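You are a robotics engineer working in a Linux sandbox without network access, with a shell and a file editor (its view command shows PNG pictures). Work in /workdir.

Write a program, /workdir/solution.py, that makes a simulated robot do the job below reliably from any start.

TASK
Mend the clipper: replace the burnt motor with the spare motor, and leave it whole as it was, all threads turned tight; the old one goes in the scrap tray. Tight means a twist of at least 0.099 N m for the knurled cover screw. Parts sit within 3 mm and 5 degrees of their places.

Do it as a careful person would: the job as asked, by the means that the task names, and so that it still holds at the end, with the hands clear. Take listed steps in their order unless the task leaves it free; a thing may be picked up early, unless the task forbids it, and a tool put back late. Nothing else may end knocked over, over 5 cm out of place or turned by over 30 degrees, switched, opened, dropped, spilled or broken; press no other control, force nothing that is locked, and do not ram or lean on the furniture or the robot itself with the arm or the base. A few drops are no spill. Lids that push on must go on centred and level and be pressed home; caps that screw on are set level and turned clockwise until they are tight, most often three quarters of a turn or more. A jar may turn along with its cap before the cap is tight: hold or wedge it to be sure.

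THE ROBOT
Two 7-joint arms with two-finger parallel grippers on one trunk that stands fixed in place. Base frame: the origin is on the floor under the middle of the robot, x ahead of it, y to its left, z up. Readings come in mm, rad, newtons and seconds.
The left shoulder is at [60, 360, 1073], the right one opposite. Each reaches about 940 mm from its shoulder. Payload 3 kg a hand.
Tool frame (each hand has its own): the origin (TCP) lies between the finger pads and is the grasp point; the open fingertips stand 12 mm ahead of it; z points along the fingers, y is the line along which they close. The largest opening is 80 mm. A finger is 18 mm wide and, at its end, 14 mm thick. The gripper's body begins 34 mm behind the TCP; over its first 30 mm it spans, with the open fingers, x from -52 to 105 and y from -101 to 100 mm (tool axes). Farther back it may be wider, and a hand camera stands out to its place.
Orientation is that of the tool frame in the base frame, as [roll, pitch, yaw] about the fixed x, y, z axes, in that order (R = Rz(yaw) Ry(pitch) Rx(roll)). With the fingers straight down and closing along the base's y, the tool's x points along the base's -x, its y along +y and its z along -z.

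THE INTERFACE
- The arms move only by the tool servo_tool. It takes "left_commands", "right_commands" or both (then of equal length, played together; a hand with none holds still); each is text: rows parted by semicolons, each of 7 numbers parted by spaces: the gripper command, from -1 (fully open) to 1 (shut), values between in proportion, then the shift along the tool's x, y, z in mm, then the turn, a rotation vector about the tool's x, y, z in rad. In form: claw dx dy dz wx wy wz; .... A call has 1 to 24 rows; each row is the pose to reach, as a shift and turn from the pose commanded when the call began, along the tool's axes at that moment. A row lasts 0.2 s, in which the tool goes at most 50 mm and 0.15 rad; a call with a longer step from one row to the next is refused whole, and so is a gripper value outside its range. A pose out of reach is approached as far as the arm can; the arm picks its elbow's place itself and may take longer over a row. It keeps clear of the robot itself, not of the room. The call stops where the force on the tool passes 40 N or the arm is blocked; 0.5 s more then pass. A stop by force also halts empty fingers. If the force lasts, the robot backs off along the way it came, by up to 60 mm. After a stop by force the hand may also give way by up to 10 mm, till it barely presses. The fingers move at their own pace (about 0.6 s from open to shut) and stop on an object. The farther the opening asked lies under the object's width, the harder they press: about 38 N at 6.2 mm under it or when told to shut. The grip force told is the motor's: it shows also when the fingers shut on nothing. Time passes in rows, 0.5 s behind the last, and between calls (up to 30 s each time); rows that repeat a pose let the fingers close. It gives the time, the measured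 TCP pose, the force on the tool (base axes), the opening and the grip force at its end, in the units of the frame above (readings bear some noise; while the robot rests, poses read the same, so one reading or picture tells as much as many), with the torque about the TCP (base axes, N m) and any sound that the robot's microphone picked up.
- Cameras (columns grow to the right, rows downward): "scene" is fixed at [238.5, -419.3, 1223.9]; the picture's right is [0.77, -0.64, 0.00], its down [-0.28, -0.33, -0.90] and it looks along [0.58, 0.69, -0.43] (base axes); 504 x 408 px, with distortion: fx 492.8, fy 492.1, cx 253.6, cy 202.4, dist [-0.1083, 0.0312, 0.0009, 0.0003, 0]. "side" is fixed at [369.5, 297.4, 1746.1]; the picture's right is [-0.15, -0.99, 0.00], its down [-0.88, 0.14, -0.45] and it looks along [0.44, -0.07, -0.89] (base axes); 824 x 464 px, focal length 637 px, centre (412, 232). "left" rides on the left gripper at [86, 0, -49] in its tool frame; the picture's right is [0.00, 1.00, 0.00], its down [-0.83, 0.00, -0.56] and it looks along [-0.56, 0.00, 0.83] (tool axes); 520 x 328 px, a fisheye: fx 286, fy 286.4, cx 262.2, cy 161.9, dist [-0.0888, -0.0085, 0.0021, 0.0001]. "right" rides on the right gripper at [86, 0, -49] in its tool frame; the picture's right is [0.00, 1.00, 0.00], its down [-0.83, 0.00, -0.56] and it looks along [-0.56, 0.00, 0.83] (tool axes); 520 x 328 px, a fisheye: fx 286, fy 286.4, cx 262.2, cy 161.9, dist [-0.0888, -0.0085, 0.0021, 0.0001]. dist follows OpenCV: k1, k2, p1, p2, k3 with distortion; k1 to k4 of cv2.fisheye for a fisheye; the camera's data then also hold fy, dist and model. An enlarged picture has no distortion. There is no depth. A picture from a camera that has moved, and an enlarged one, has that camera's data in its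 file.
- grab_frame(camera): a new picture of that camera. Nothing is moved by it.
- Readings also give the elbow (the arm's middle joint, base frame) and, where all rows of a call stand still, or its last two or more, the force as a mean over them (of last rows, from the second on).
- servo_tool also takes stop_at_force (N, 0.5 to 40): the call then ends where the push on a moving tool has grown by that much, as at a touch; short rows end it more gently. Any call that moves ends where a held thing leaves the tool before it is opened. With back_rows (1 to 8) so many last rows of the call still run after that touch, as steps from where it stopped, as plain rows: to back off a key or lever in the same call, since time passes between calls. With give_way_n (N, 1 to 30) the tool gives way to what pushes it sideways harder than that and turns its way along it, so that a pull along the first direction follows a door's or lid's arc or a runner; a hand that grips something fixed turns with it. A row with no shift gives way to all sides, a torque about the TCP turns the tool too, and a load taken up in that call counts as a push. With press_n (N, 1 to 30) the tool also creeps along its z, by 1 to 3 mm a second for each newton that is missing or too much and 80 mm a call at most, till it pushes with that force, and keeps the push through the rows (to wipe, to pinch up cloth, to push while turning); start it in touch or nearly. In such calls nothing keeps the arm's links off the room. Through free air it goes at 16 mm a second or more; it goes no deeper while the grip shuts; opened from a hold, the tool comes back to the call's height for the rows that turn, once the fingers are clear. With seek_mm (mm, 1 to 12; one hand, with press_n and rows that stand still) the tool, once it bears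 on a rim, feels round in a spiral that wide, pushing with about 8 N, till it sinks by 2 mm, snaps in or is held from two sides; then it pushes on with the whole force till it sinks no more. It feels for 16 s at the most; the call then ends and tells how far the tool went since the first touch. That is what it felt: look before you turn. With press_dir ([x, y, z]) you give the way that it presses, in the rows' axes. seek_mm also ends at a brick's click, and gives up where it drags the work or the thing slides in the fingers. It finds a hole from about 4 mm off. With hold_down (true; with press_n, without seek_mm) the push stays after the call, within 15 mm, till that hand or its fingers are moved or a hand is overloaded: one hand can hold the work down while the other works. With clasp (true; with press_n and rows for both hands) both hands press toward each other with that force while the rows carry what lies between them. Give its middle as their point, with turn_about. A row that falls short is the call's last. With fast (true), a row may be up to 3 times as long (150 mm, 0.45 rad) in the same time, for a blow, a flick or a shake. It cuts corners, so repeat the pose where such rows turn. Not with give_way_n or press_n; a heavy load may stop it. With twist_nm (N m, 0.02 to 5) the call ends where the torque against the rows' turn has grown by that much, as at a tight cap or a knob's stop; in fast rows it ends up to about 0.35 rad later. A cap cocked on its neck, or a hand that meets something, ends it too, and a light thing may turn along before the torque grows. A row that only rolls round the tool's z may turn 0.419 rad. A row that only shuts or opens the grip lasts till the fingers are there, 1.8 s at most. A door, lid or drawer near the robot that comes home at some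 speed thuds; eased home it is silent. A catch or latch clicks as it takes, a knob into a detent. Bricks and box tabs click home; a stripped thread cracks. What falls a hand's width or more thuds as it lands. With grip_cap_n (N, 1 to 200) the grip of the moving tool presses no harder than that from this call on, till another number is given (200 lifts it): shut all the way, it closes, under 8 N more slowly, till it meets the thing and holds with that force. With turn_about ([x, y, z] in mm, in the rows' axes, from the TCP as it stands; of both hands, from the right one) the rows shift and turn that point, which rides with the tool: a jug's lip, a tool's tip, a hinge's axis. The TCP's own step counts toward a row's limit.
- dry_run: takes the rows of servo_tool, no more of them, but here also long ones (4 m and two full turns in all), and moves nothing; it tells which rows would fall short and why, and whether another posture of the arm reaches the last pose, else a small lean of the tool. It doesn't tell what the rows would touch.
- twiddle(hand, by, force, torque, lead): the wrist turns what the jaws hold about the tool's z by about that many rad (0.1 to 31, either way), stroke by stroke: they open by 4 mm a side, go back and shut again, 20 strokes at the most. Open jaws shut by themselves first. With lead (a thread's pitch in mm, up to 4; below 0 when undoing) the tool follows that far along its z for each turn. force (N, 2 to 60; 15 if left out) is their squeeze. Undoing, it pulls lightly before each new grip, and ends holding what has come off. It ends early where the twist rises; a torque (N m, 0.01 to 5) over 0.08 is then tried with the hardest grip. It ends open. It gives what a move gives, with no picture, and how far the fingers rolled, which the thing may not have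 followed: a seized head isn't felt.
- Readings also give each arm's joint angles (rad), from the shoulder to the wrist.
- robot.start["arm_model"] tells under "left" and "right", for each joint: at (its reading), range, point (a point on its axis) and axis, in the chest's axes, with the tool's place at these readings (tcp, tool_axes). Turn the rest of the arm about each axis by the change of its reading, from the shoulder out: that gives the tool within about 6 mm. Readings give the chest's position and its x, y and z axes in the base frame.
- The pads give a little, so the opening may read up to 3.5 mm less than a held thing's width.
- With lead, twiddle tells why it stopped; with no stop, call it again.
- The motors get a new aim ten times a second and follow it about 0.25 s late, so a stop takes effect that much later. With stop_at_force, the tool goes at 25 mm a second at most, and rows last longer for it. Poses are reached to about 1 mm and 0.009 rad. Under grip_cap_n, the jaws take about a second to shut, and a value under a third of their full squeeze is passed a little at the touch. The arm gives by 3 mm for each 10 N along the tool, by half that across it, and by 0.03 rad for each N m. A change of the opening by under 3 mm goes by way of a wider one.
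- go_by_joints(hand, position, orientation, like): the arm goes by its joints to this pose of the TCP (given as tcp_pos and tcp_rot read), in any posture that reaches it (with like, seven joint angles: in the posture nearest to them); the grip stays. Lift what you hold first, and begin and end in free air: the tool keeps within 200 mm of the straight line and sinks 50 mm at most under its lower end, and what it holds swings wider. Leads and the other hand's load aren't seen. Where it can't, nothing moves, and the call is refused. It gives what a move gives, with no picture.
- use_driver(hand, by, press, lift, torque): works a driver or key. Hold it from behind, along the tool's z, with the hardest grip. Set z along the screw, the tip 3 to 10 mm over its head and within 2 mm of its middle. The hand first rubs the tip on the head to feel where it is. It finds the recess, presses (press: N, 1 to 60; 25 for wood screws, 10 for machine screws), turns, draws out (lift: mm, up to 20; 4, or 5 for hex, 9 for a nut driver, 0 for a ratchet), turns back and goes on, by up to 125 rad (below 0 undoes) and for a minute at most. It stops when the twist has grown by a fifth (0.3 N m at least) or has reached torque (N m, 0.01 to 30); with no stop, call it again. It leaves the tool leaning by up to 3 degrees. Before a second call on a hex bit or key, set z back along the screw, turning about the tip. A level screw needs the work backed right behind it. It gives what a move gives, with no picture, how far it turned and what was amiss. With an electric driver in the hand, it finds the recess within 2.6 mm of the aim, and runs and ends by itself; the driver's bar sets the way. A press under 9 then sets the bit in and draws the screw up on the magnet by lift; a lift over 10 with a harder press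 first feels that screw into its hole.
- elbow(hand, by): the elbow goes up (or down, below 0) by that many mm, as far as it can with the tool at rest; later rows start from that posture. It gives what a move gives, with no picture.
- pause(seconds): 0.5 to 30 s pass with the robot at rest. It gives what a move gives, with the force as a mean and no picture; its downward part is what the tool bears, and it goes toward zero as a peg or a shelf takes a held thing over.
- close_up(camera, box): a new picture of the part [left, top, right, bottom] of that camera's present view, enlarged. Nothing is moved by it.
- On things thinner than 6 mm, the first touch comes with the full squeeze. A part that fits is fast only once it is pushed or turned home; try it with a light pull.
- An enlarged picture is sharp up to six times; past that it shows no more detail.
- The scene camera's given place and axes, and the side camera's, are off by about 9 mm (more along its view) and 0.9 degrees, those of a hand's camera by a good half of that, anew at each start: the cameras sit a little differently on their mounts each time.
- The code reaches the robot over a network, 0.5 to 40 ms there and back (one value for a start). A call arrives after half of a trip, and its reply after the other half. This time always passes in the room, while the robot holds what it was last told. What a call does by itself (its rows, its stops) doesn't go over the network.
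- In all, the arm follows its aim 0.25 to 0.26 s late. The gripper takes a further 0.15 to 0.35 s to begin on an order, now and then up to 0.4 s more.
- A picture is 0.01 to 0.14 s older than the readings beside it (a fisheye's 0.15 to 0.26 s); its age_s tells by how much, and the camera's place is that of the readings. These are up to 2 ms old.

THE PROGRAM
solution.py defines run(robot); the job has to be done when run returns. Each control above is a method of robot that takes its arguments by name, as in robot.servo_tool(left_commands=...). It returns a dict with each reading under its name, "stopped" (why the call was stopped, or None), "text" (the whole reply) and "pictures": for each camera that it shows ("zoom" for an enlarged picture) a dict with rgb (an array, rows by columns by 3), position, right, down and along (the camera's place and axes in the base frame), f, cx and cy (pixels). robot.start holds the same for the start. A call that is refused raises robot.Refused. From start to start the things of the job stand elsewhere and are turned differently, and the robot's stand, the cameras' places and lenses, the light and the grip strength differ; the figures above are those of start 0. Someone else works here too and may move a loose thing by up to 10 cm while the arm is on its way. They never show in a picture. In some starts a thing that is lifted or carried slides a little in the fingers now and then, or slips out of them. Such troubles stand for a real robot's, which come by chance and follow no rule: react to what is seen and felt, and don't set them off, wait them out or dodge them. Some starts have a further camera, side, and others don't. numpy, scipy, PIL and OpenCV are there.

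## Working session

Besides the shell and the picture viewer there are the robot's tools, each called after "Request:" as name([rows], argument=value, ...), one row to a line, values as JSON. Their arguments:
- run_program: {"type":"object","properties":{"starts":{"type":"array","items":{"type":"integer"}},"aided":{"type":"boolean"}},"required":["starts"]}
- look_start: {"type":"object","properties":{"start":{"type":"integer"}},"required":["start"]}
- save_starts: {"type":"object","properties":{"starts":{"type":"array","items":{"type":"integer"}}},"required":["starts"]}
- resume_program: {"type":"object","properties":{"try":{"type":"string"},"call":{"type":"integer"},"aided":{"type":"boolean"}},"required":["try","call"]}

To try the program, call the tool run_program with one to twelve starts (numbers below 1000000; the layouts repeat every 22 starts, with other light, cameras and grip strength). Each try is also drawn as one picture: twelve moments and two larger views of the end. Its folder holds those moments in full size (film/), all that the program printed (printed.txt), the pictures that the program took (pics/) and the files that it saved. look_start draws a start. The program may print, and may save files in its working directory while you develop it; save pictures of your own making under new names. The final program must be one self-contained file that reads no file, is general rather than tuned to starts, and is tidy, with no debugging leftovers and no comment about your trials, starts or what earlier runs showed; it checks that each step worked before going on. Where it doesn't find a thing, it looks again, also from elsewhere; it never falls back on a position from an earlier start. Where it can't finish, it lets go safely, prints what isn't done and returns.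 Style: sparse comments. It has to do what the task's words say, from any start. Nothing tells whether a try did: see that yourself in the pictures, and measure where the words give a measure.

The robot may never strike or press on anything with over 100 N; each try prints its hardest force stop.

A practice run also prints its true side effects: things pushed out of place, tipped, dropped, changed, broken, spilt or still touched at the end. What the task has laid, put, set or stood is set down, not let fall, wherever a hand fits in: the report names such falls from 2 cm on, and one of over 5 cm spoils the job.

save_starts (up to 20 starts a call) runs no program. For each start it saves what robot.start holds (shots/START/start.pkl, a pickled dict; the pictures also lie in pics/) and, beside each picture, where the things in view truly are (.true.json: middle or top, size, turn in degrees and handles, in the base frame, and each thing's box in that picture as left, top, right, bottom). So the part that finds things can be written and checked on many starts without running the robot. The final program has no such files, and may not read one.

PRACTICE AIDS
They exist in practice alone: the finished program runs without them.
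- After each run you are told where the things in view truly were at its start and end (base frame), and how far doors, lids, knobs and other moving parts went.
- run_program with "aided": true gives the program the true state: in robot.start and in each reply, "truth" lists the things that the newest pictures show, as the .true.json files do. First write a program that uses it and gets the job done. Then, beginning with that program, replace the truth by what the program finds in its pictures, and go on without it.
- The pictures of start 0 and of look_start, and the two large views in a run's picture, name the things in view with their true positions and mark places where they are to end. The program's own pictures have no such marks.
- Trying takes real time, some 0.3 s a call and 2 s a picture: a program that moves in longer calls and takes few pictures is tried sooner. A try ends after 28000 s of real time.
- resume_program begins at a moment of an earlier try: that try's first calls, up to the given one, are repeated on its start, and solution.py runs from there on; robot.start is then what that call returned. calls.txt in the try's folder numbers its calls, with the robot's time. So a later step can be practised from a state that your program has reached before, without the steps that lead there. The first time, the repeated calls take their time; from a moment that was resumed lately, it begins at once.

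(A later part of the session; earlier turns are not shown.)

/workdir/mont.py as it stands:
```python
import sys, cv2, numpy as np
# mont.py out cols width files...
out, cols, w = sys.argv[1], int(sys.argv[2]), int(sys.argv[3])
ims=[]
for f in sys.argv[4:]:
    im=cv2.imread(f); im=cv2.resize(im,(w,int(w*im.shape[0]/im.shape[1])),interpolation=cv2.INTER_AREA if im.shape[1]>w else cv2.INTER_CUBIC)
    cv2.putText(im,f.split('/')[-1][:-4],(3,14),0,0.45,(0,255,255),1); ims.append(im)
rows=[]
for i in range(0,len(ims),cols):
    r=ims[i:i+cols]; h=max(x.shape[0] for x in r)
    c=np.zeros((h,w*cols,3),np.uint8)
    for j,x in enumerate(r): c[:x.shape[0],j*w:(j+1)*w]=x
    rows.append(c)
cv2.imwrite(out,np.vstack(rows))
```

View /workdir/v/a.png

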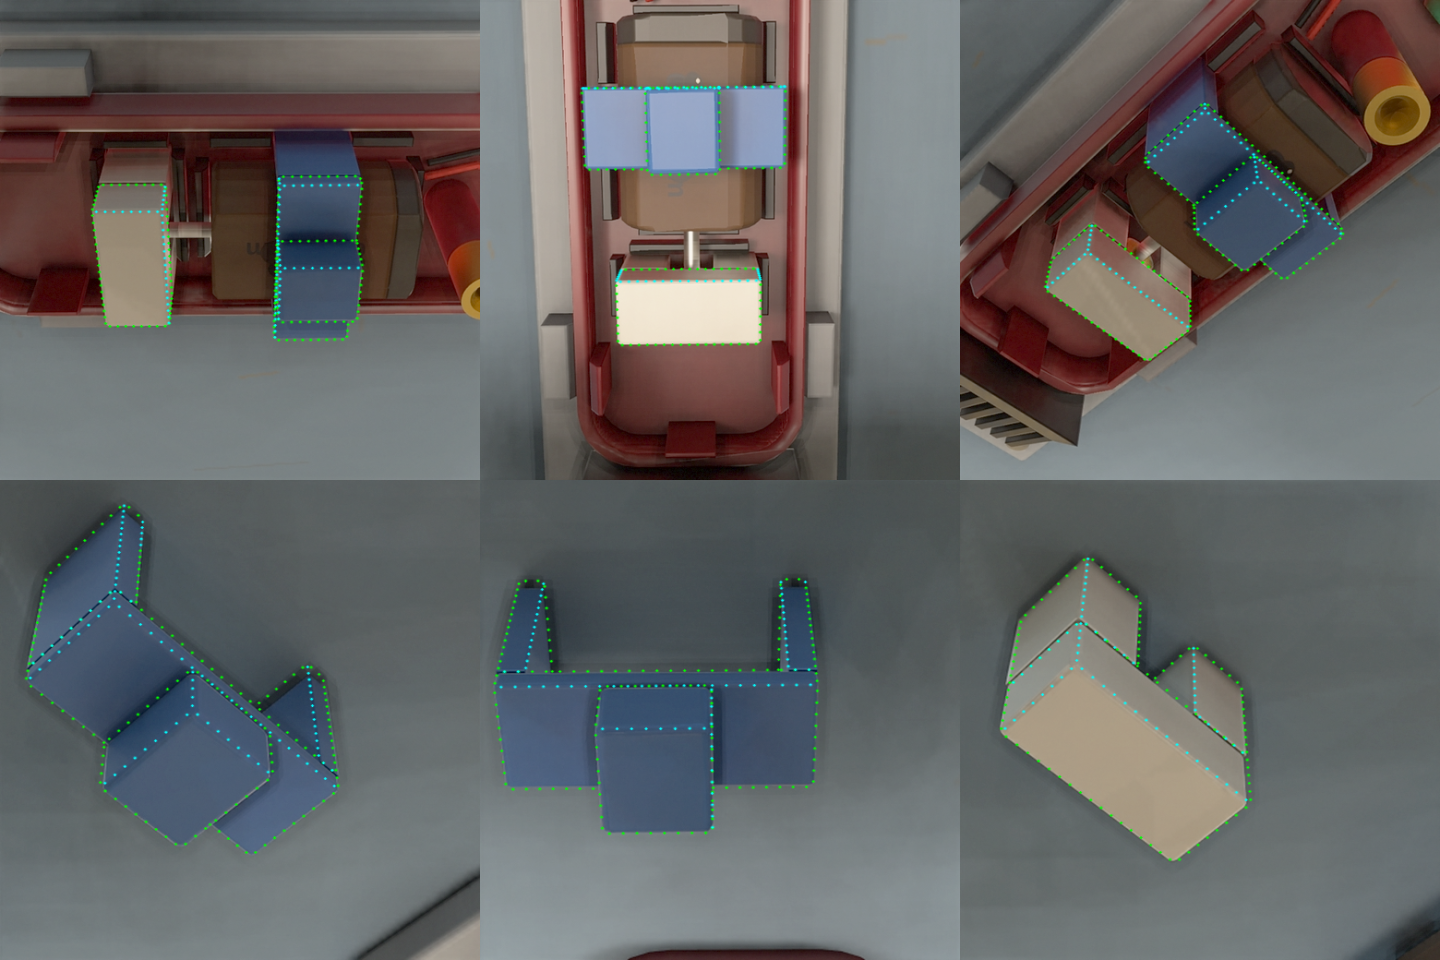

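```bash
cd /workdir; ls; cat base.py; cat vis.py; cat dev.py; cat /tmp/m1.py
```

```text
__pycache__
base.py
dev.py
mont.py
pics
runs
shots
solution.py
start0
v
vis.py
import time, numpy as np
from scipy.spatial.transform import Rotation as Rot
np.set_printoptions(precision=2, suppress=True, linewidth=150)
DOWN = np.diag([-1., 1., -1.])
def down(yaw):
    return Rot.from_euler('z', yaw).as_matrix() @ DOWN
class Arm:
    def __init__(s, robot, side, grip=None):
        s.robot, s.side = robot, side
        s.r = robot.start
        if side + '_tcp_pos' not in s.r: s.r = robot.pause(seconds=0.5)
        s.grip = grip if grip is not None else (1.0 if s.r[side+'_gripper_force'] > 3 else 1 - s.width / 40)
        s.grip = max(-1, s.grip)
        s.sync()
    def sync(s): s.cp, s.cR = s.p, s.R
    @property
    def p(s): return np.array(s.r[s.side + '_tcp_pos'], float)
    @property
    def R(s): return Rot.from_euler('xyz', s.r[s.side + '_tcp_rot']).as_matrix()
    @property
    def width(s): return s.r[s.side + '_gripper_width']
    @property
    def f(s): return np.array(s.r[s.side + '_ft_force'])
    def show(s, tag=''):
        r = s.r; k = s.side
        extra = {a: b for a, b in r.items() if not a.startswith(('left', 'right', 'chest', 'text', 'truth', 'pictures', 'time_s', 'stopped', 'arm_model'))}
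        print(f"{tag:8s} t={r['time_s']} p={s.p} e={s.p-s.cp} rot={r[k+'_tcp_rot']} F={s.f} M={r[k+'_moment']} w={s.width} g={r[k+'_gripper_force']} stop={r['stopped']} {extra or ''}")
    def rows(s, rows, **kw):
        t = time.time()
        txt = '; '.join(' '.join(f'{v:.4f}' for v in row) for row in rows)
        s.r = s.robot.servo_tool(**{s.side + '_commands': txt}, **kw)
        s.dt = time.time() - t
        if s.r['stopped'] or 'press_n' in kw or 'give_way_n' in kw: s.sync()
        else:
            s.cp = s.cp + s.cR @ np.array(rows[-1][1:4]); s.cR = s.cR @ Rot.from_rotvec(rows[-1][4:7]).as_matrix()
        return s.r
    def move(s, p, R=None, step=30., hold=1, **kw):
        R0, p0 = s.cR, s.cp
        R = R0 if R is None else R
        d = R0.T @ (np.array(p, float) - p0); w = Rot.from_matrix(R0.T @ R).as_rotvec()
        n = int(max(1, np.ceil(np.linalg.norm(d) / step), np.ceil(np.linalg.norm(w) / 0.13)))
        if n + hold > 24:
            s.move(p0 + R0 @ d / 2, R0 @ Rot.from_rotvec(w / 2).as_matrix(), step, 0, **kw)
            if s.r['stopped']: return s.r
            return s.move(p, R, step, hold, **kw)
        return s.rows([[s.grip, *(d * min(1, i / n)), *(w * min(1, i / n))] for i in range(1, n + 1 + hold)], **kw)
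    def fine(s, p, R=None, tol=0.45, tries=6, **kw):
        p = np.array(p, float); R = s.cR if R is None else R
        s.move(p + np.clip(s.cp - s.p, -3, 3) * 0.5, R, **kw)
        for i in range(tries):
            e = p - s.p; w = Rot.from_matrix(R @ s.R.T).as_rotvec()
            if np.hypot(*e[:2]) < tol and abs(e[2]) < 2 * tol and np.linalg.norm(w) < 0.006: break
            g = 1 if np.linalg.norm(e) > 1.5 else 0.7
            s.move(s.cp + g * e, Rot.from_rotvec(0.7 * w).as_matrix() @ s.cR, hold=0)
    def by(s, d, **kw): return s.move(s.cp + np.array(d, float), **kw)
    def wait(s, t=0.5): s.r = s.robot.pause(seconds=t)
    def jaw(s, width, **kw):
        s.grip = float(np.clip(1 - width / 40, -1, 1))
        return s.rows([[s.grip, 0, 0, 0, 0, 0, 0]] * 2, **kw)
    def twiddle(s, **kw):
        s.r = s.robot.twiddle(hand=s.side, **kw); s.sync()
def truth(r, name):
    for t in r.get('truth', []):
        if t['name'] == name: return t
def ptruth(r, *skip):
    for t in r.get('truth', []):
        if t['name'] not in ('leaflet','scrap tray','insulating tape')+skip: print('   T', *t.values())
def project(pic, P):
    import cv2
    Rc = np.array([pic['right'], pic['down'], pic['along']], float)
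    X = (np.atleast_2d(P) - np.array(pic['position'])) @ Rc.T
    x = X[:, :2] / X[:, 2:]
    if pic.get('model') == 'fisheye':
        r = np.hypot(*x.T); th = np.arctan(r); k = pic['dist']
        x = x * (th * (1 + k[0]*th**2 + k[1]*th**4 + k[2]*th**6 + k[3]*th**8) / np.maximum(r, 1e-9))[:, None]
    elif pic.get('model') == 'radial':
        r2 = (x**2).sum(1); k = pic['dist']; x = x * (1 + k[0]*r2 + k[1]*r2**2)[:, None]
    return x * [pic['f'], pic.get('fy', pic['f'])] + [pic['cx'], pic['cy']]
import pickle
def fixed(start): return pickle.load(open(f'/workdir/shots/{start}/start.pkl', 'rb'))['pictures']
def zoom_fixed(robot, pics, cam, P, half=60):
    pic = pics[cam]; u = project(pic, P)[0]
    h = half * pic['f'] / np.linalg.norm(np.array(P) - pic['position'])
    return robot.close_up(camera=cam, box=[float(u[0]-h), float(u[1]-h*.7), float(u[0]+h), float(u[1]+h*.7)])
def zoom_hand(arm, P, half=40):
    R, p = arm.R, arm.p
    pic = dict(position=p + R @ [86, 0, -49], right=R @ [0, 1, 0], down=R @ [-.8272, 0, -.562], along=R @ [-.562, 0, .8272], f=286, cx=262.2, cy=161.9, dist=[-0.0888, -0.0085, 0.0021, 0.0001], model='fisheye')
    u = project(pic, P)[0]; h = half * 286 / np.linalg.norm(np.array(P) - pic['position'])
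    h = min(h, 160); u = np.clip(u, h, [520-h, 328-h])
    return arm.robot.close_up(camera=arm.side, box=[float(u[0]-h), float(u[1]-h), float(u[0]+h), float(u[1]+h)])
def look(arm, P, yaw, dist=130, half=45, tilt=0., box=None):
    """put the hand camera so that P is on its axis at dist"""
    R = down(yaw) @ Rot.from_euler('y', tilt).as_matrix()
    p = np.array(P, float) - R @ (np.array([86, 0, -49]) + dist * np.array([-.562, 0, .8272]))
    arm.move(p, R, hold=2)
    if arm.r['stopped']: arm.show('look!')
    r = zoom_hand(arm, P, half)
    save_pose(arm)
    return r
N = [0]
def save_pose(arm):
    print('pose', N[0], arm.p.tolist(), arm.r[arm.side + '_tcp_rot']); N[0] += 1
import cv2
import numpy as np
from scipy.spatial import ConvexHull
from scipy.spatial.transform import Rotation

Z = np.array([0., 0., 1.])


def rot(v):
    return Rotation.from_rotvec(v).as_matrix()


def frame(p=(0, 0, 0), R=None):
    T = np.eye(4)
    T[:3, 3] = p
    if R is not None:
        T[:3, :3] = R
    return T


def flat(x, y, z, yaw):
    return frame((x, y, z), rot(Z * yaw))


def moved(T, pts):
    return np.asarray(pts, float) @ T[:3, :3].T + T[:3, 3]


def box(x, y, z):
    return np.array([(a, b, c) for a in x for b in y for c in z], float)


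def turned(profile, n=24):
    """Points of a body of revolution about z; the profile lists (radius, z)."""
    a = np.arange(n) * 2 * np.pi / n
    return np.vstack([np.c_[r * np.cos(a), r * np.sin(a), np.full(n, z)] for r, z in profile])


def rounded(hx, hy, r, levels, n=6):
    """Points of a box with round upright corners; levels lists (inset, z)."""
    pts = []
    for k, (sx, sy) in enumerate(((1, 1), (-1, 1), (-1, -1), (1, -1))):
        for a in (k + np.arange(n + 1) / n) * np.pi / 2:
            pts += [(sx * (hx - r) + (r - d) * np.cos(a), sy * (hy - r) + (r - d) * np.sin(a), z) for d, z in levels]
    return np.array(pts)


class Solid:
    """A convex piece with points along its edges. weight 0: it only hides other pieces."""

    def __init__(self, pts, colour=None, weight=1.0, step=1.5):
        hull = ConvexHull(pts)
        self.pts, self.colour = pts[hull.vertices], colour
        self.planes = np.unique(hull.equations.round(5), axis=0)
        rows = []
        for i, (tri, near) in enumerate(zip(hull.simplices, hull.neighbors)):
            for k, j in enumerate(near):
                n1, n2 = hull.equations[i, :3], hull.equations[j, :3]
                if i < j and n1 @ n2 < 0.99999 and weight:
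                    a, b = pts[np.delete(tri, k)]
                    size = np.linalg.norm(b - a)
                    n = max(1, round(size / step))
                    rows += [[*(a + (b - a) * (m + 0.5) / n), *((b - a) / size), *n1, *n2, weight * size / n / step]
                             for m in range(n)]
        self.edges = np.array(rows).reshape(-1, 13)

    def hides(self, pts, eye):
        d0 = pts @ self.planes[:, :3].T + self.planes[:, 3]
        slope = self.planes[:, :3] @ eye + self.planes[:, 3] - d0
        t = -d0 / np.where(np.abs(slope) < 1e-9, 1e-9, slope)
        enter = np.where(slope < 0, t, 0).max(1)
        leave = np.where(slope > 0, t, 1).min(1)
        return (leave - np.maximum(enter, 0)) * np.linalg.norm(eye - pts, axis=1) > 0.4


def visible_edges(solids, T, eye, others=()):
    """Points, tangents and weights of the outline and creases seen from eye, in the model's frame."""
    e = moved(np.linalg.inv(T), eye)
    out = []
    for s in solids:
        E = s.edges
        f1, f2 = (((e - E[:, :3]) * E[:, k:k + 3]).sum(1) > 0 for k in (6, 9))
        crease = f1 & f2 & ((E[:, 6:9] * E[:, 9:12]).sum(1) < 0.8)
        E = np.c_[E[:, :6], E[:, 12] * np.where(crease, 0.4, 1)][(f1 != f2) | crease]
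        for o in solids:
            if o is not s and len(E):
                E = E[~o.hides(E[:, :3], e)]
        out.append(E)
    E = np.vstack(out)
    for group, pose in others:
        back = np.linalg.inv(pose)
        for o in group:
            E = E[~o.hides(moved(back @ T, E[:, :3]), moved(back, eye))]
    return E[:, :3], E[:, 3:6], E[:, 6]


class View:
    """A picture with its camera. mount is the shared correction of the camera's given place."""

    def __init__(self, pic, mount=None):
        self.pic, self.mount = pic, np.zeros(6) if mount is None else mount
        self.rgb = np.asarray(pic['rgb'])
        self.given = frame(pic['position'], np.array([pic['right'], pic['down'], pic['along']], float).T)
        self.log = np.log(self.rgb.astype(np.float32) + 12)
        self._slopes = {}

    @property
    def T(self):
        return self.given @ frame(self.mount[:3], rot(self.mount[3:] / 100))

    @property
    def eye(self):
        return self.T[:3, 3]

    def project(self, pts):
        pic, T = self.pic, self.T
        X = (np.asarray(pts, float) - T[:3, 3]) @ T[:3, :3]
        x = X[..., :2] / np.maximum(X[..., 2:], 1e-3)
        if pic.get('model'):
            k, r = pic['dist'], np.maximum(np.linalg.norm(x, axis=-1, keepdims=True), 1e-9)
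            if pic['model'] == 'fisheye':
                t = np.arctan(r)
                x = x * t * np.polyval([*k[3::-1], 1], t * t) / r
            else:
                x = x * np.polyval([k[1], k[0], 1], np.minimum(r * r, 1))
        return x * [pic['f'], pic.get('fy', pic['f'])] + [pic['cx'] - 0.5, pic['cy'] - 0.5]

    def inside(self, uv, margin=2):
        h, w = self.rgb.shape[:2]
        return ((uv > margin) & (uv < [w - 1 - margin, h - 1 - margin])).all(-1)

    def scale(self, p):
        return self.pic['f'] / np.linalg.norm(p - self.eye)

    def slopes(self, blur):
        if blur not in self._slopes:
            im = cv2.GaussianBlur(self.log, (0, 0), blur)
            grey = im.mean(2, keepdims=True)
            im = np.dstack([grey, 1.5 * (im[..., :1] - im[..., 2:]), 1.5 * (im[..., 1:2] - grey)])
            self._slopes[blur] = [cv2.Sobel(im, cv2.CV_32F, *d, ksize=3, scale=blur * 2.5 / 8) for d in ((1, 0), (0, 1))]
        return self._slopes[blur]

    def strength(self, uv, normal, blur=1.3):
        """How plainly an edge with that normal shows at each pixel, 0 to 1."""
        u, v = (np.ascontiguousarray(uv[..., k], np.float32) for k in (0, 1))
        gx, gy = (cv2.remap(g, u, v, cv2.INTER_LINEAR) for g in self.slopes(blur))
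        nx, ny = normal[..., :1], normal[..., 1:]
        across, along = ((gx * nx + gy * ny) ** 2).sum(-1), ((gy * nx - gx * ny) ** 2).sum(-1)
        e = np.sqrt(np.maximum(across - 2 * along, 0))
        return e / (e + 0.15)

    def contour(self, solids, T, others=()):
        P, t, w = visible_edges(solids, T, self.eye, others)
        uv = self.project(moved(T, P))
        d = self.project(moved(T, P + t)) - uv
        size = np.linalg.norm(d, axis=1) + 1e-9
        keep = self.inside(uv, 4)
        w = w * np.minimum(size / self.scale(T[:3, 3]), 1)
        return P[keep], uv[keep], (np.c_[-d[:, 1], d[:, 0]] / size[:, None])[keep], w[keep]


def fit(items, n, prior=None, reach=(2.0, 1.2, 0.7, 0.4, 0.25)):
    """Pulls model edges onto picture edges. items(x) lists (view, solids, pose, others) for n parameters x.
    Returns x and the share of the edges that the pictures bear out."""
    x = np.zeros(n)
    stiff = 1 / np.square(np.full(n, 30.0) if prior is None else np.asarray(prior, float))
    score = 0
    for sigma in reach:
        found = []
        for view, solids, T, others in items(x):
            P, uv, normal, w = view.contour(solids, T, others)
            px = view.scale(T[:3, 3])
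            s = np.linspace(-3, 3, 37) * max(sigma * px, 1.5)
            e = view.strength(uv[:, None] + normal[:, None] * s[:, None], normal[:, None]) if len(P) else np.zeros((0, 37))
            found.append((P, uv, normal / px, w, s / px, e))

        def offsets(x):
            return np.concatenate([((v.project(moved(T, P)) - uv) * normal).sum(1)
                                   for (v, _, T, _), (P, uv, normal, *_) in zip(items(x), found)])

        w = np.concatenate([f[3] for f in found])
        if len(w) < 8:
            return x, 0.0
        e = np.vstack([f[5] for f in found])
        s = np.vstack([np.broadcast_to(f[4], f[5].shape) for f in found])
        J = np.array([offsets(x + d * 0.05) for d in np.eye(n)]).T / 0.05
        peak = np.pad((e[:, 1:-1] >= e[:, :-2]) & (e[:, 1:-1] > e[:, 2:]), ((0, 0), (1, 1)))
        bend = np.minimum(np.roll(e, 1, 1) + np.roll(e, -1, 1) - 2 * e, -1e-6)
        s = s + (s[:, 1:2] - s[:, :1]) * np.clip(0.5 * (np.roll(e, 1, 1) - np.roll(e, -1, 1)) / bend, -0.5, 0.5)
        dx = np.zeros(n)
        for _ in range(6):
            like = peak * e ** 2 * np.exp(-0.5 * ((s - (J @ dx)[:, None]) / sigma) ** 2)
            total = like.sum(1) + 1e-9
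            trust = w * total / (total + 0.1) / max(sigma, 0.5) ** 2
            dx = np.linalg.solve(J.T @ (J * trust[:, None]) + np.diag(stiff),
                                 J.T @ (trust * (like * s).sum(1) / total) - stiff * x)
        x = x + dx
        support = (peak * np.minimum(e / 0.45, 1) * np.exp(-0.5 * ((s - (J @ dx)[:, None]) / 0.45) ** 2)).max(1)
        score = float(w @ support / w.sum())
    items(x)
    return x, score
import json, glob, cv2, numpy as np
np.set_printoptions(precision=2, suppress=True, linewidth=150)
def loadpic(f):
    f = f[:-4] if f.endswith('.png') else f
    pic = json.load(open(f + '.json')); pic['rgb'] = cv2.imread(f + '.png')[:, :, ::-1].copy(); return pic
def draw(items, gain=1.6):
    ims = {}
    for view, solids, T, others in items:
        if id(view) not in ims: ims[id(view)] = np.clip(255 * (view.rgb[:, :, ::-1] / 255.) ** (1 / gain), 0, 255).astype(np.uint8).copy()
        im = ims[id(view)]
        P, uv, n, w = view.contour(solids, T, others)
        for u, k in zip(uv, w):
            cv2.circle(im, (int(u[0] * 16), int(u[1] * 16)), 14, (0, 255, 0) if k > 0.5 else (255, 255, 0), -1, cv2.LINE_AA, 4)
    return list(ims.values())
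def sheet(ims, cols=3, w=520, out='/workdir/v/a.png'):
    ims = [cv2.resize(i, (w, int(w * i.shape[0] / i.shape[1])), interpolation=cv2.INTER_AREA) for i in ims]
    rows = []
    for i in range(0, len(ims), cols):
        r = ims[i:i + cols]; c = np.zeros((max(x.shape[0] for x in r), w * cols, 3), np.uint8)
        for j, x in enumerate(r): c[:x.shape[0], j * w:(j + 1) * w] = x
        rows.append(c)
    cv2.imwrite(out, np.vstack(rows))
import sys; sys.path.insert(0,'/workdir')
from vis import *; from dev import *
mount=np.zeros(6)
A=[View(loadpic(f'runs/011_start0/pics/{n:03d}_zoom'),mount) for n in (95,97,100,102,104,107,109)]
B=[View(loadpic(f'runs/015_start0/pics/{n:03d}_zoom'),mount) for n in (217,219,221)]
C=[View(loadpic(f'runs/015_start0/pics/{n:03d}_zoom'),mount) for n in (224,226,229)]
# hand-picked first guess: yoke top centre in the 7 views
uv=[(214,222),(145,275),(228,348),(226,338),(170,323),(160,228),(214,183)]
from scipy.optimize import least_squares
def res(x):
    mount[:]=x[:6]
    return np.r_[np.concatenate([v.project(x[6:9])-u for v,u in zip(A,uv)])/2, x[:3]/5, x[3:6]/1]
r=least_squares(res,np.r_[np.zeros(6),791,172,778]); print(r.x, r.fun)
m0=r.x[:6].copy()
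YOKE=[Solid(box((-6,6),(-13,13),(15,24)))]+[Solid(box((-6,6),(s*4.5,s*13),(0,15))) for s in (1,-1)]
CLAMP=[Solid(box((-7,7),(-17.5,17.5),(20.5,23.5))),Solid(box((-7,7),(-6,6),(23.5,31.5)))]+[Solid(box((-7,7),(s*14.5,s*17.5),(0,20.5))) for s in (1,-1)]
h=-np.pi/2
def items(x):
    mount[:]=m0+x[:6]
    P=lambda b,k: flat(b[0]+x[k],b[1]+x[k+1],b[2]+x[k+2],h+x[k+3]/50)
    return [(v,YOKE[:1],P((*r.x[6:8],r.x[8]-24),6),()) for v in A]+[(v,CLAMP[:2],P((r.x[6],205,754),10),()) for v in A]+[(v,CLAMP,P((700,120,742),14),()) for v in B]+[(v,YOKE,P((700,58,742),18),()) for v in C]
x,s=fit(items,22,reach=(3,2,2,1.2,.7,.4,.25,.25)); print(mount,x[6:].reshape(-1,4),s)
np.save('/tmp/mount0.npy',mount)
ims=draw(items(x)); sheet([ims[i] for i in (1,3,4,7,9,10)],3,480)
```

```bash
cd /workdir; ls runs; ls runs/011_start0/pics | head -80; python3 mont.py v/a.png 3 420 runs/011_start0/pics/065_zoom.png runs/011_start0/pics/069_zoom.png runs/011_start0/pics/071_zoom.png runs/011_start0/pics/097_zoom.png runs/015_start0/pics/207_zoom.png runs/002_start0/pics/006_zoom.png; ls runs/015_start0/pics | grep png | tr '\n' ' '
```

```text
002_start0
003_start0
004_start0
005_start0
006_start0
007_start0
008_start0
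009_start0
010_start0
011_start0
012_start0
013_start0
014_start0
015_start0
016_start0
017_start0
018_start0
019_start0
065_zoom.json
065_zoom.png
069_zoom.json
069_zoom.png
071_zoom.json
071_zoom.png
081_zoom.json
081_zoom.png
084_zoom.json
084_zoom.png
092_zoom.json
092_zoom.png
095_zoom.json
095_zoom.png
097_zoom.json
097_zoom.png
100_zoom.json
100_zoom.png
102_zoom.json
102_zoom.png
104_zoom.json
104_zoom.png
107_zoom.json
107_zoom.png
109_zoom.json
109_zoom.png
110_zoom.json
110_zoom.png
111_zoom.json
111_zoom.png
126_zoom.png 137_zoom.png 155_zoom.png 167_zoom.png 175_zoom.png 177_zoom.png 186_zoom.png 197_zoom.png 205_zoom.png 207_zoom.png 209_zoom.png 211_zoom.png 213_zoom.png 214_zoom.png 217_zoom.png 219_zoom.png 221_zoom.png 222_zoom.png 224_zoom.png 226_zoom.png 229_zoom.png 230_zoom.png 232_zoom.png 234_zoom.png 236_zoom.png 237_zoom.png 
```

View /workdir/start0/pics/000_side.png

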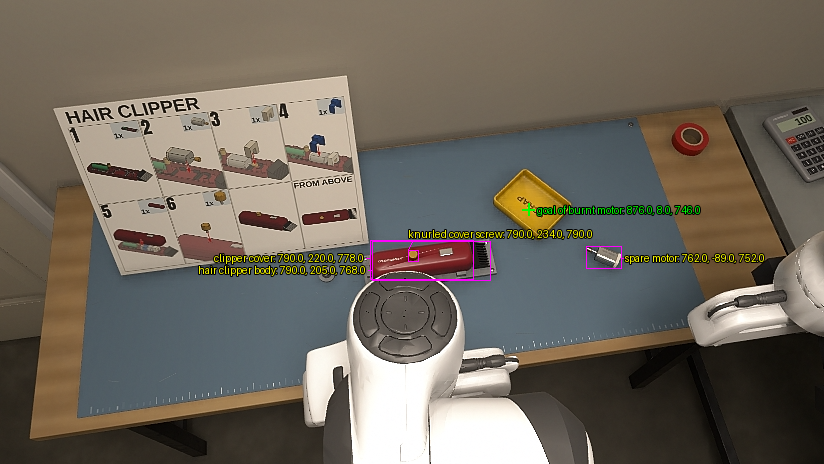

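View /workdir/v/a.png

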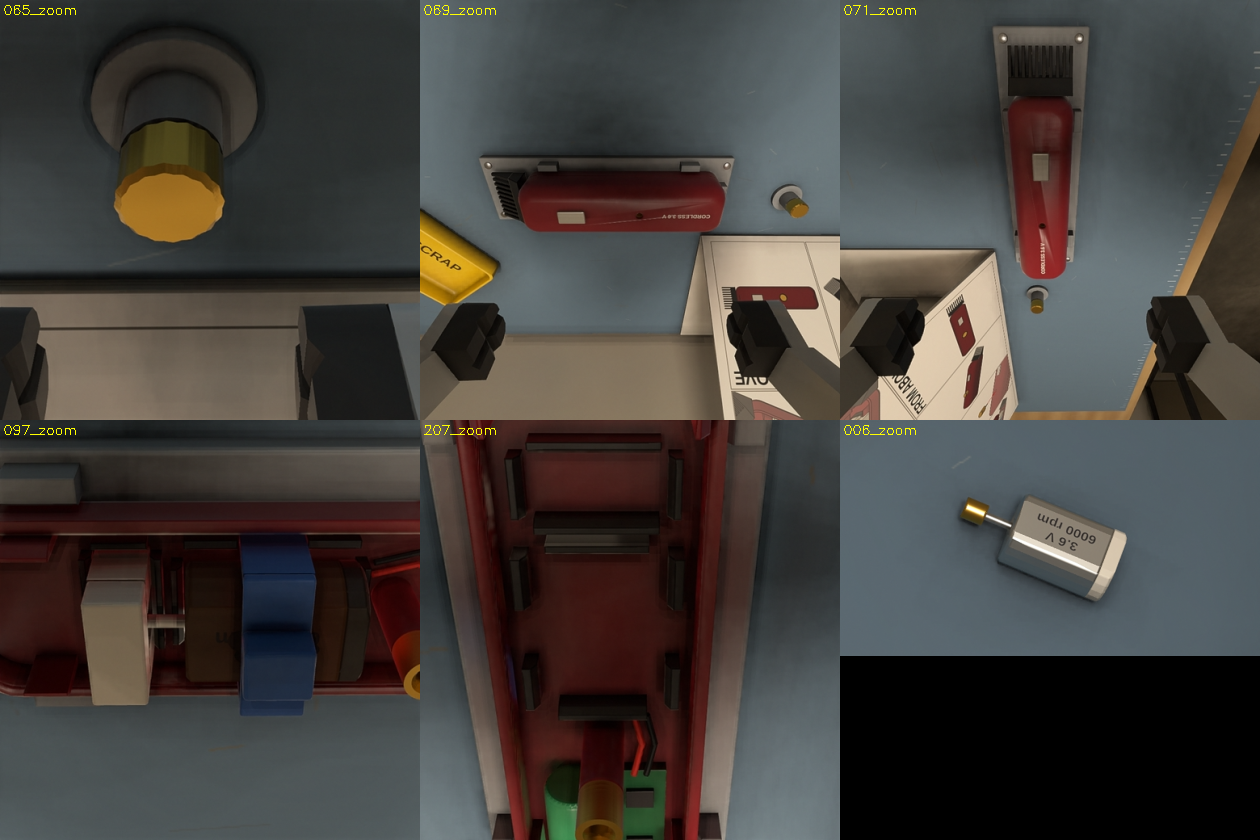

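```bash
cd /workdir; python3 - <<'E'
import json,glob
for n in range(20):
    t={x['name']:x for x in json.load(open(f'shots/{n}/pics/000_scene.true.json'))} if 0 else None
import os
print(os.listdir('shots/1'), os.listdir('shots/1/pics'))
f=glob.glob('shots/1/pics/*scene.true.json')[0]
print(open(f).read()[:2500])
E
```

```text
['start.pkl', 'pics'] ['000_scene.png', '000_left.json', '000_left.png', '000_side.true.json', '000_scene.json', '000_scene.true.json', '000_right.true.json', '000_right.png', '000_left.true.json', '000_side.json', '000_right.json', '000_side.png']
{"time_s": 0.0, "things": [{"name": "spare motor", "centre": [702.0, -48.0, 752.0], "size": [56.0, 27.0, 20.0], "yaw": -44.0, "tilt": 0, "foot_top_z": [742.0, 762.0], "box": [315, 222, 325, 232]}, {"name": "clipper cover", "centre": [790.0, 170.0, 778.0], "size": [170.0, 46.0, 30.0], "yaw": -90.0, "tilt": 0, "foot_top_z": [763.0, 792.0], "box": [225, 218, 274, 242]}, {"name": "knurled cover screw", "centre": [790.0, 184.0, 790.0], "size": [16.0, 16.0, 21.0], "yaw": -90.0, "tilt": 0, "foot_top_z": [780.0, 801.0], "box": [244, 222, 249, 227]}, {"name": "scrap tray", "top": [750.0, -175.0, 746.0], "size": [100.0, 80.0], "yaw": -90.0}, {"name": "scrap tray", "centre": [750.0, -175.0, 753.0], "size": [110.0, 90.0, 22.0], "yaw": -90.0, "tilt": 0, "foot_top_z": [742.0, 764.0], "box": [311, 206, 351, 223]}, {"name": "leaflet", "centre": [919.0, 495.0, 875.0], "size": [420.0, 193.0, 265.0], "yaw": -84.0, "tilt": 0, "foot_top_z": [742.0, 1007.0], "box": [34, 148, 211, 298]}, {"name": "hair clipper body", "centre": [790.0, 155.0, 768.0], "size": [199.0, 46.0, 36.0], "yaw": -90.0, "tilt": 0, "foot_top_z": [750.0, 786.0], "box": [226, 224, 282, 246]}]}
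```

```bash
cd /workdir; cut -c1-170 runs/010_start0/calls.txt | head -45; cut -c1-220 runs/010_start0/printed.txt | head -50
```

```text
1 3.4 s servo_tool
2 4.7 s servo_tool
3 5.5 s servo_tool
4 7.0 s pause
5 10.3 s servo_tool
6 14.0 s servo_tool
7 17.9 s servo_tool
8 22.0 s servo_tool
9 25.9 s servo_tool
10 29.6 s servo_tool
11 33.2 s servo_tool
12 36.9 s servo_tool
13 40.6 s servo_tool
14 44.4 s servo_tool
15 47.8 s servo_tool
16 51.7 s servo_tool
17 55.2 s servo_tool
18 58.9 s servo_tool
19 62.7 s servo_tool
20 66.4 s servo_tool
21 70.1 s servo_tool
22 73.9 s servo_tool
23 76.0 s servo_tool
24 77.5 s servo_tool
25 79.0 s servo_tool
26 79.1 s close_up
27 82.7 s servo_tool
28 84.7 s servo_tool
29 85.4 s servo_tool
30 86.2 s servo_tool
31 86.9 s servo_tool
32 86.9 s close_up
33 87.9 s servo_tool
34 88.6 s servo_tool
35 89.3 s servo_tool
36 90.2 s servo_tool
37 90.3 s close_up
38 91.8 s servo_tool
39 91.9 s close_up
40 91.9 s close_up
         t=5.5 p=[790.  233.6 805.3] e=[-1.15 -0.62 -0.05] rot=[3.14, 0.003, 2.794] F=[-0.7  0.6 -0.4] M=[0.01, 0.02, 0.01] w=27.7 g=0.0 stop=None 
[0.12, -0.15, 0.06]
stroke   t=10.3 p=[791.5 233.7 805.3] e=[ 0.35 -0.52 -0.28] rot=[3.138, 0.0, 2.786] F=[ 0.2  1.1 -1. ] M=[0.02, -0.01, -0.03] w=23.6 g=0.1 stop=None 
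stroke   t=22.0 p=[791.3 234.  805.8] e=[ 0.15 -0.22 -0.48] rot=[3.14, 0.004, 2.789] F=[ 0.4  0.8 -0.6] M=[-0.01, 0.03, 0.0] w=24.2 g=0.1 stop=None 
stroke   t=33.2 p=[791.5 233.8 807.2] e=[ 0.35 -0.42  0.22] rot=[3.14, -0.005, 2.785] F=[ 0.6 -0.2 -0.9] M=[0.03, -0.01, 0.0] w=23.6 g=0.1 stop=None 
stroke   t=44.4 p=[790.9 234.1 807.7] e=[-0.25 -0.12  0.02] rot=[3.138, -0.003, 2.788] F=[-0.5 -0.5  0. ] M=[0.0, 0.01, 0.02] w=23.4 g=0.0 stop=None 
stroke   t=55.2 p=[791.7 234.  807.9] e=[ 0.54 -0.22 -0.48] rot=[3.138, -0.002, 2.784] F=[-0.1  0.1 -0.2] M=[0.0, -0.03, 0.01] w=23.8 g=0.1 stop=None 
stroke   t=66.4 p=[791.  234.3 808. ] e=[-0.16  0.08 -1.08] rot=[-3.14, -0.003, 2.784] F=[-0.6 -0.5 -1. ] M=[0.01, -0.04, 0.03] w=23.6 g=0.1 stop=None 
stroke   t=76.0 p=[790.3 234.  809.1] e=[-0.86 -0.22 -0.68] rot=[3.14, 0.005, -1.398] F=[0.6 0.5 0.1] M=[0.02, 0.0, 0.05] w=14.8 g=38.6 stop=None 
113.99612927436829
pull     t=77.5 p=[791.  233.6 812.8] e=[-0.16 -0.62 -0.98] rot=[3.138, 0.003, -1.396] F=[ 0.6 -0.3 -0.4] M=[0.05, 0.0, -0.06] w=14.8 g=38.6 stop=None 
[0.06, 0.22, -0.12]
up       t=79.0 p=[790.2 234.2 837.8] e=[-0.96 -0.02 -0.98] rot=[3.138, 0.003, -1.396] F=[0.3 0.5 0.3] M=[-0.02, -0.02, 0.02] w=14.8 g=37.9 stop=None 
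   T clipper cover [790.0, 220.0, 778.0] [170.0, 46.0, 30.0] -90.0 0 [763.0, 792.0]
   T knurled cover screw [790.0, 235.0, 823.0] [16.0, 16.0, 21.0] 33.0 0 [813.0, 834.0]
   T hair clipper body [790.0, 206.0, 768.0] [199.0, 46.0, 36.0] -90.0 0 [750.0, 786.0]
over     t=86.9 p=[799.9 383.8 814.9] e=[ 0.44 -0.35 -0.61] rot=[3.141, 0.001, 3.141] F=[-0.3  1.1 -0.6] M=[0.02, -0.01, 0.0] w=14.8 g=38.0 stop=None 
over     t=90.2 p=[800.  384.1 789.6] e=[-0.22 -0.68 -1.11] rot=[3.141, -0.003, -3.142] F=[ 0.  -0.7 -0.3] M=[-0.03, 0.0, -0.01] w=14.8 g=38.1 stop=None 
down     t=91.8 p=[800.1 383.9 782.8] e=[0. 0. 0.] rot=[3.141, -0.002, -3.142] F=[ 0.4 -0.4  0. ] M=[0.0, 0.04, -0.01] w=14.8 g=37.5 stop=stopped in row 5 (left hand): the force on the tool changed by as much as was aske
   T clipper cover [790.0, 220.0, 778.0] [170.0, 46.0, 30.0] -90.0 0 [763.0, 792.0]
   T knurled cover screw [801.0, 384.0, 768.0] [16.0, 16.0, 21.0] -67.0 0 [758.0, 779.0]
   T hair clipper body [790.0, 206.0, 768.0] [199.0, 46.0, 36.0] -90.0 0 [750.0, 786.0]
```

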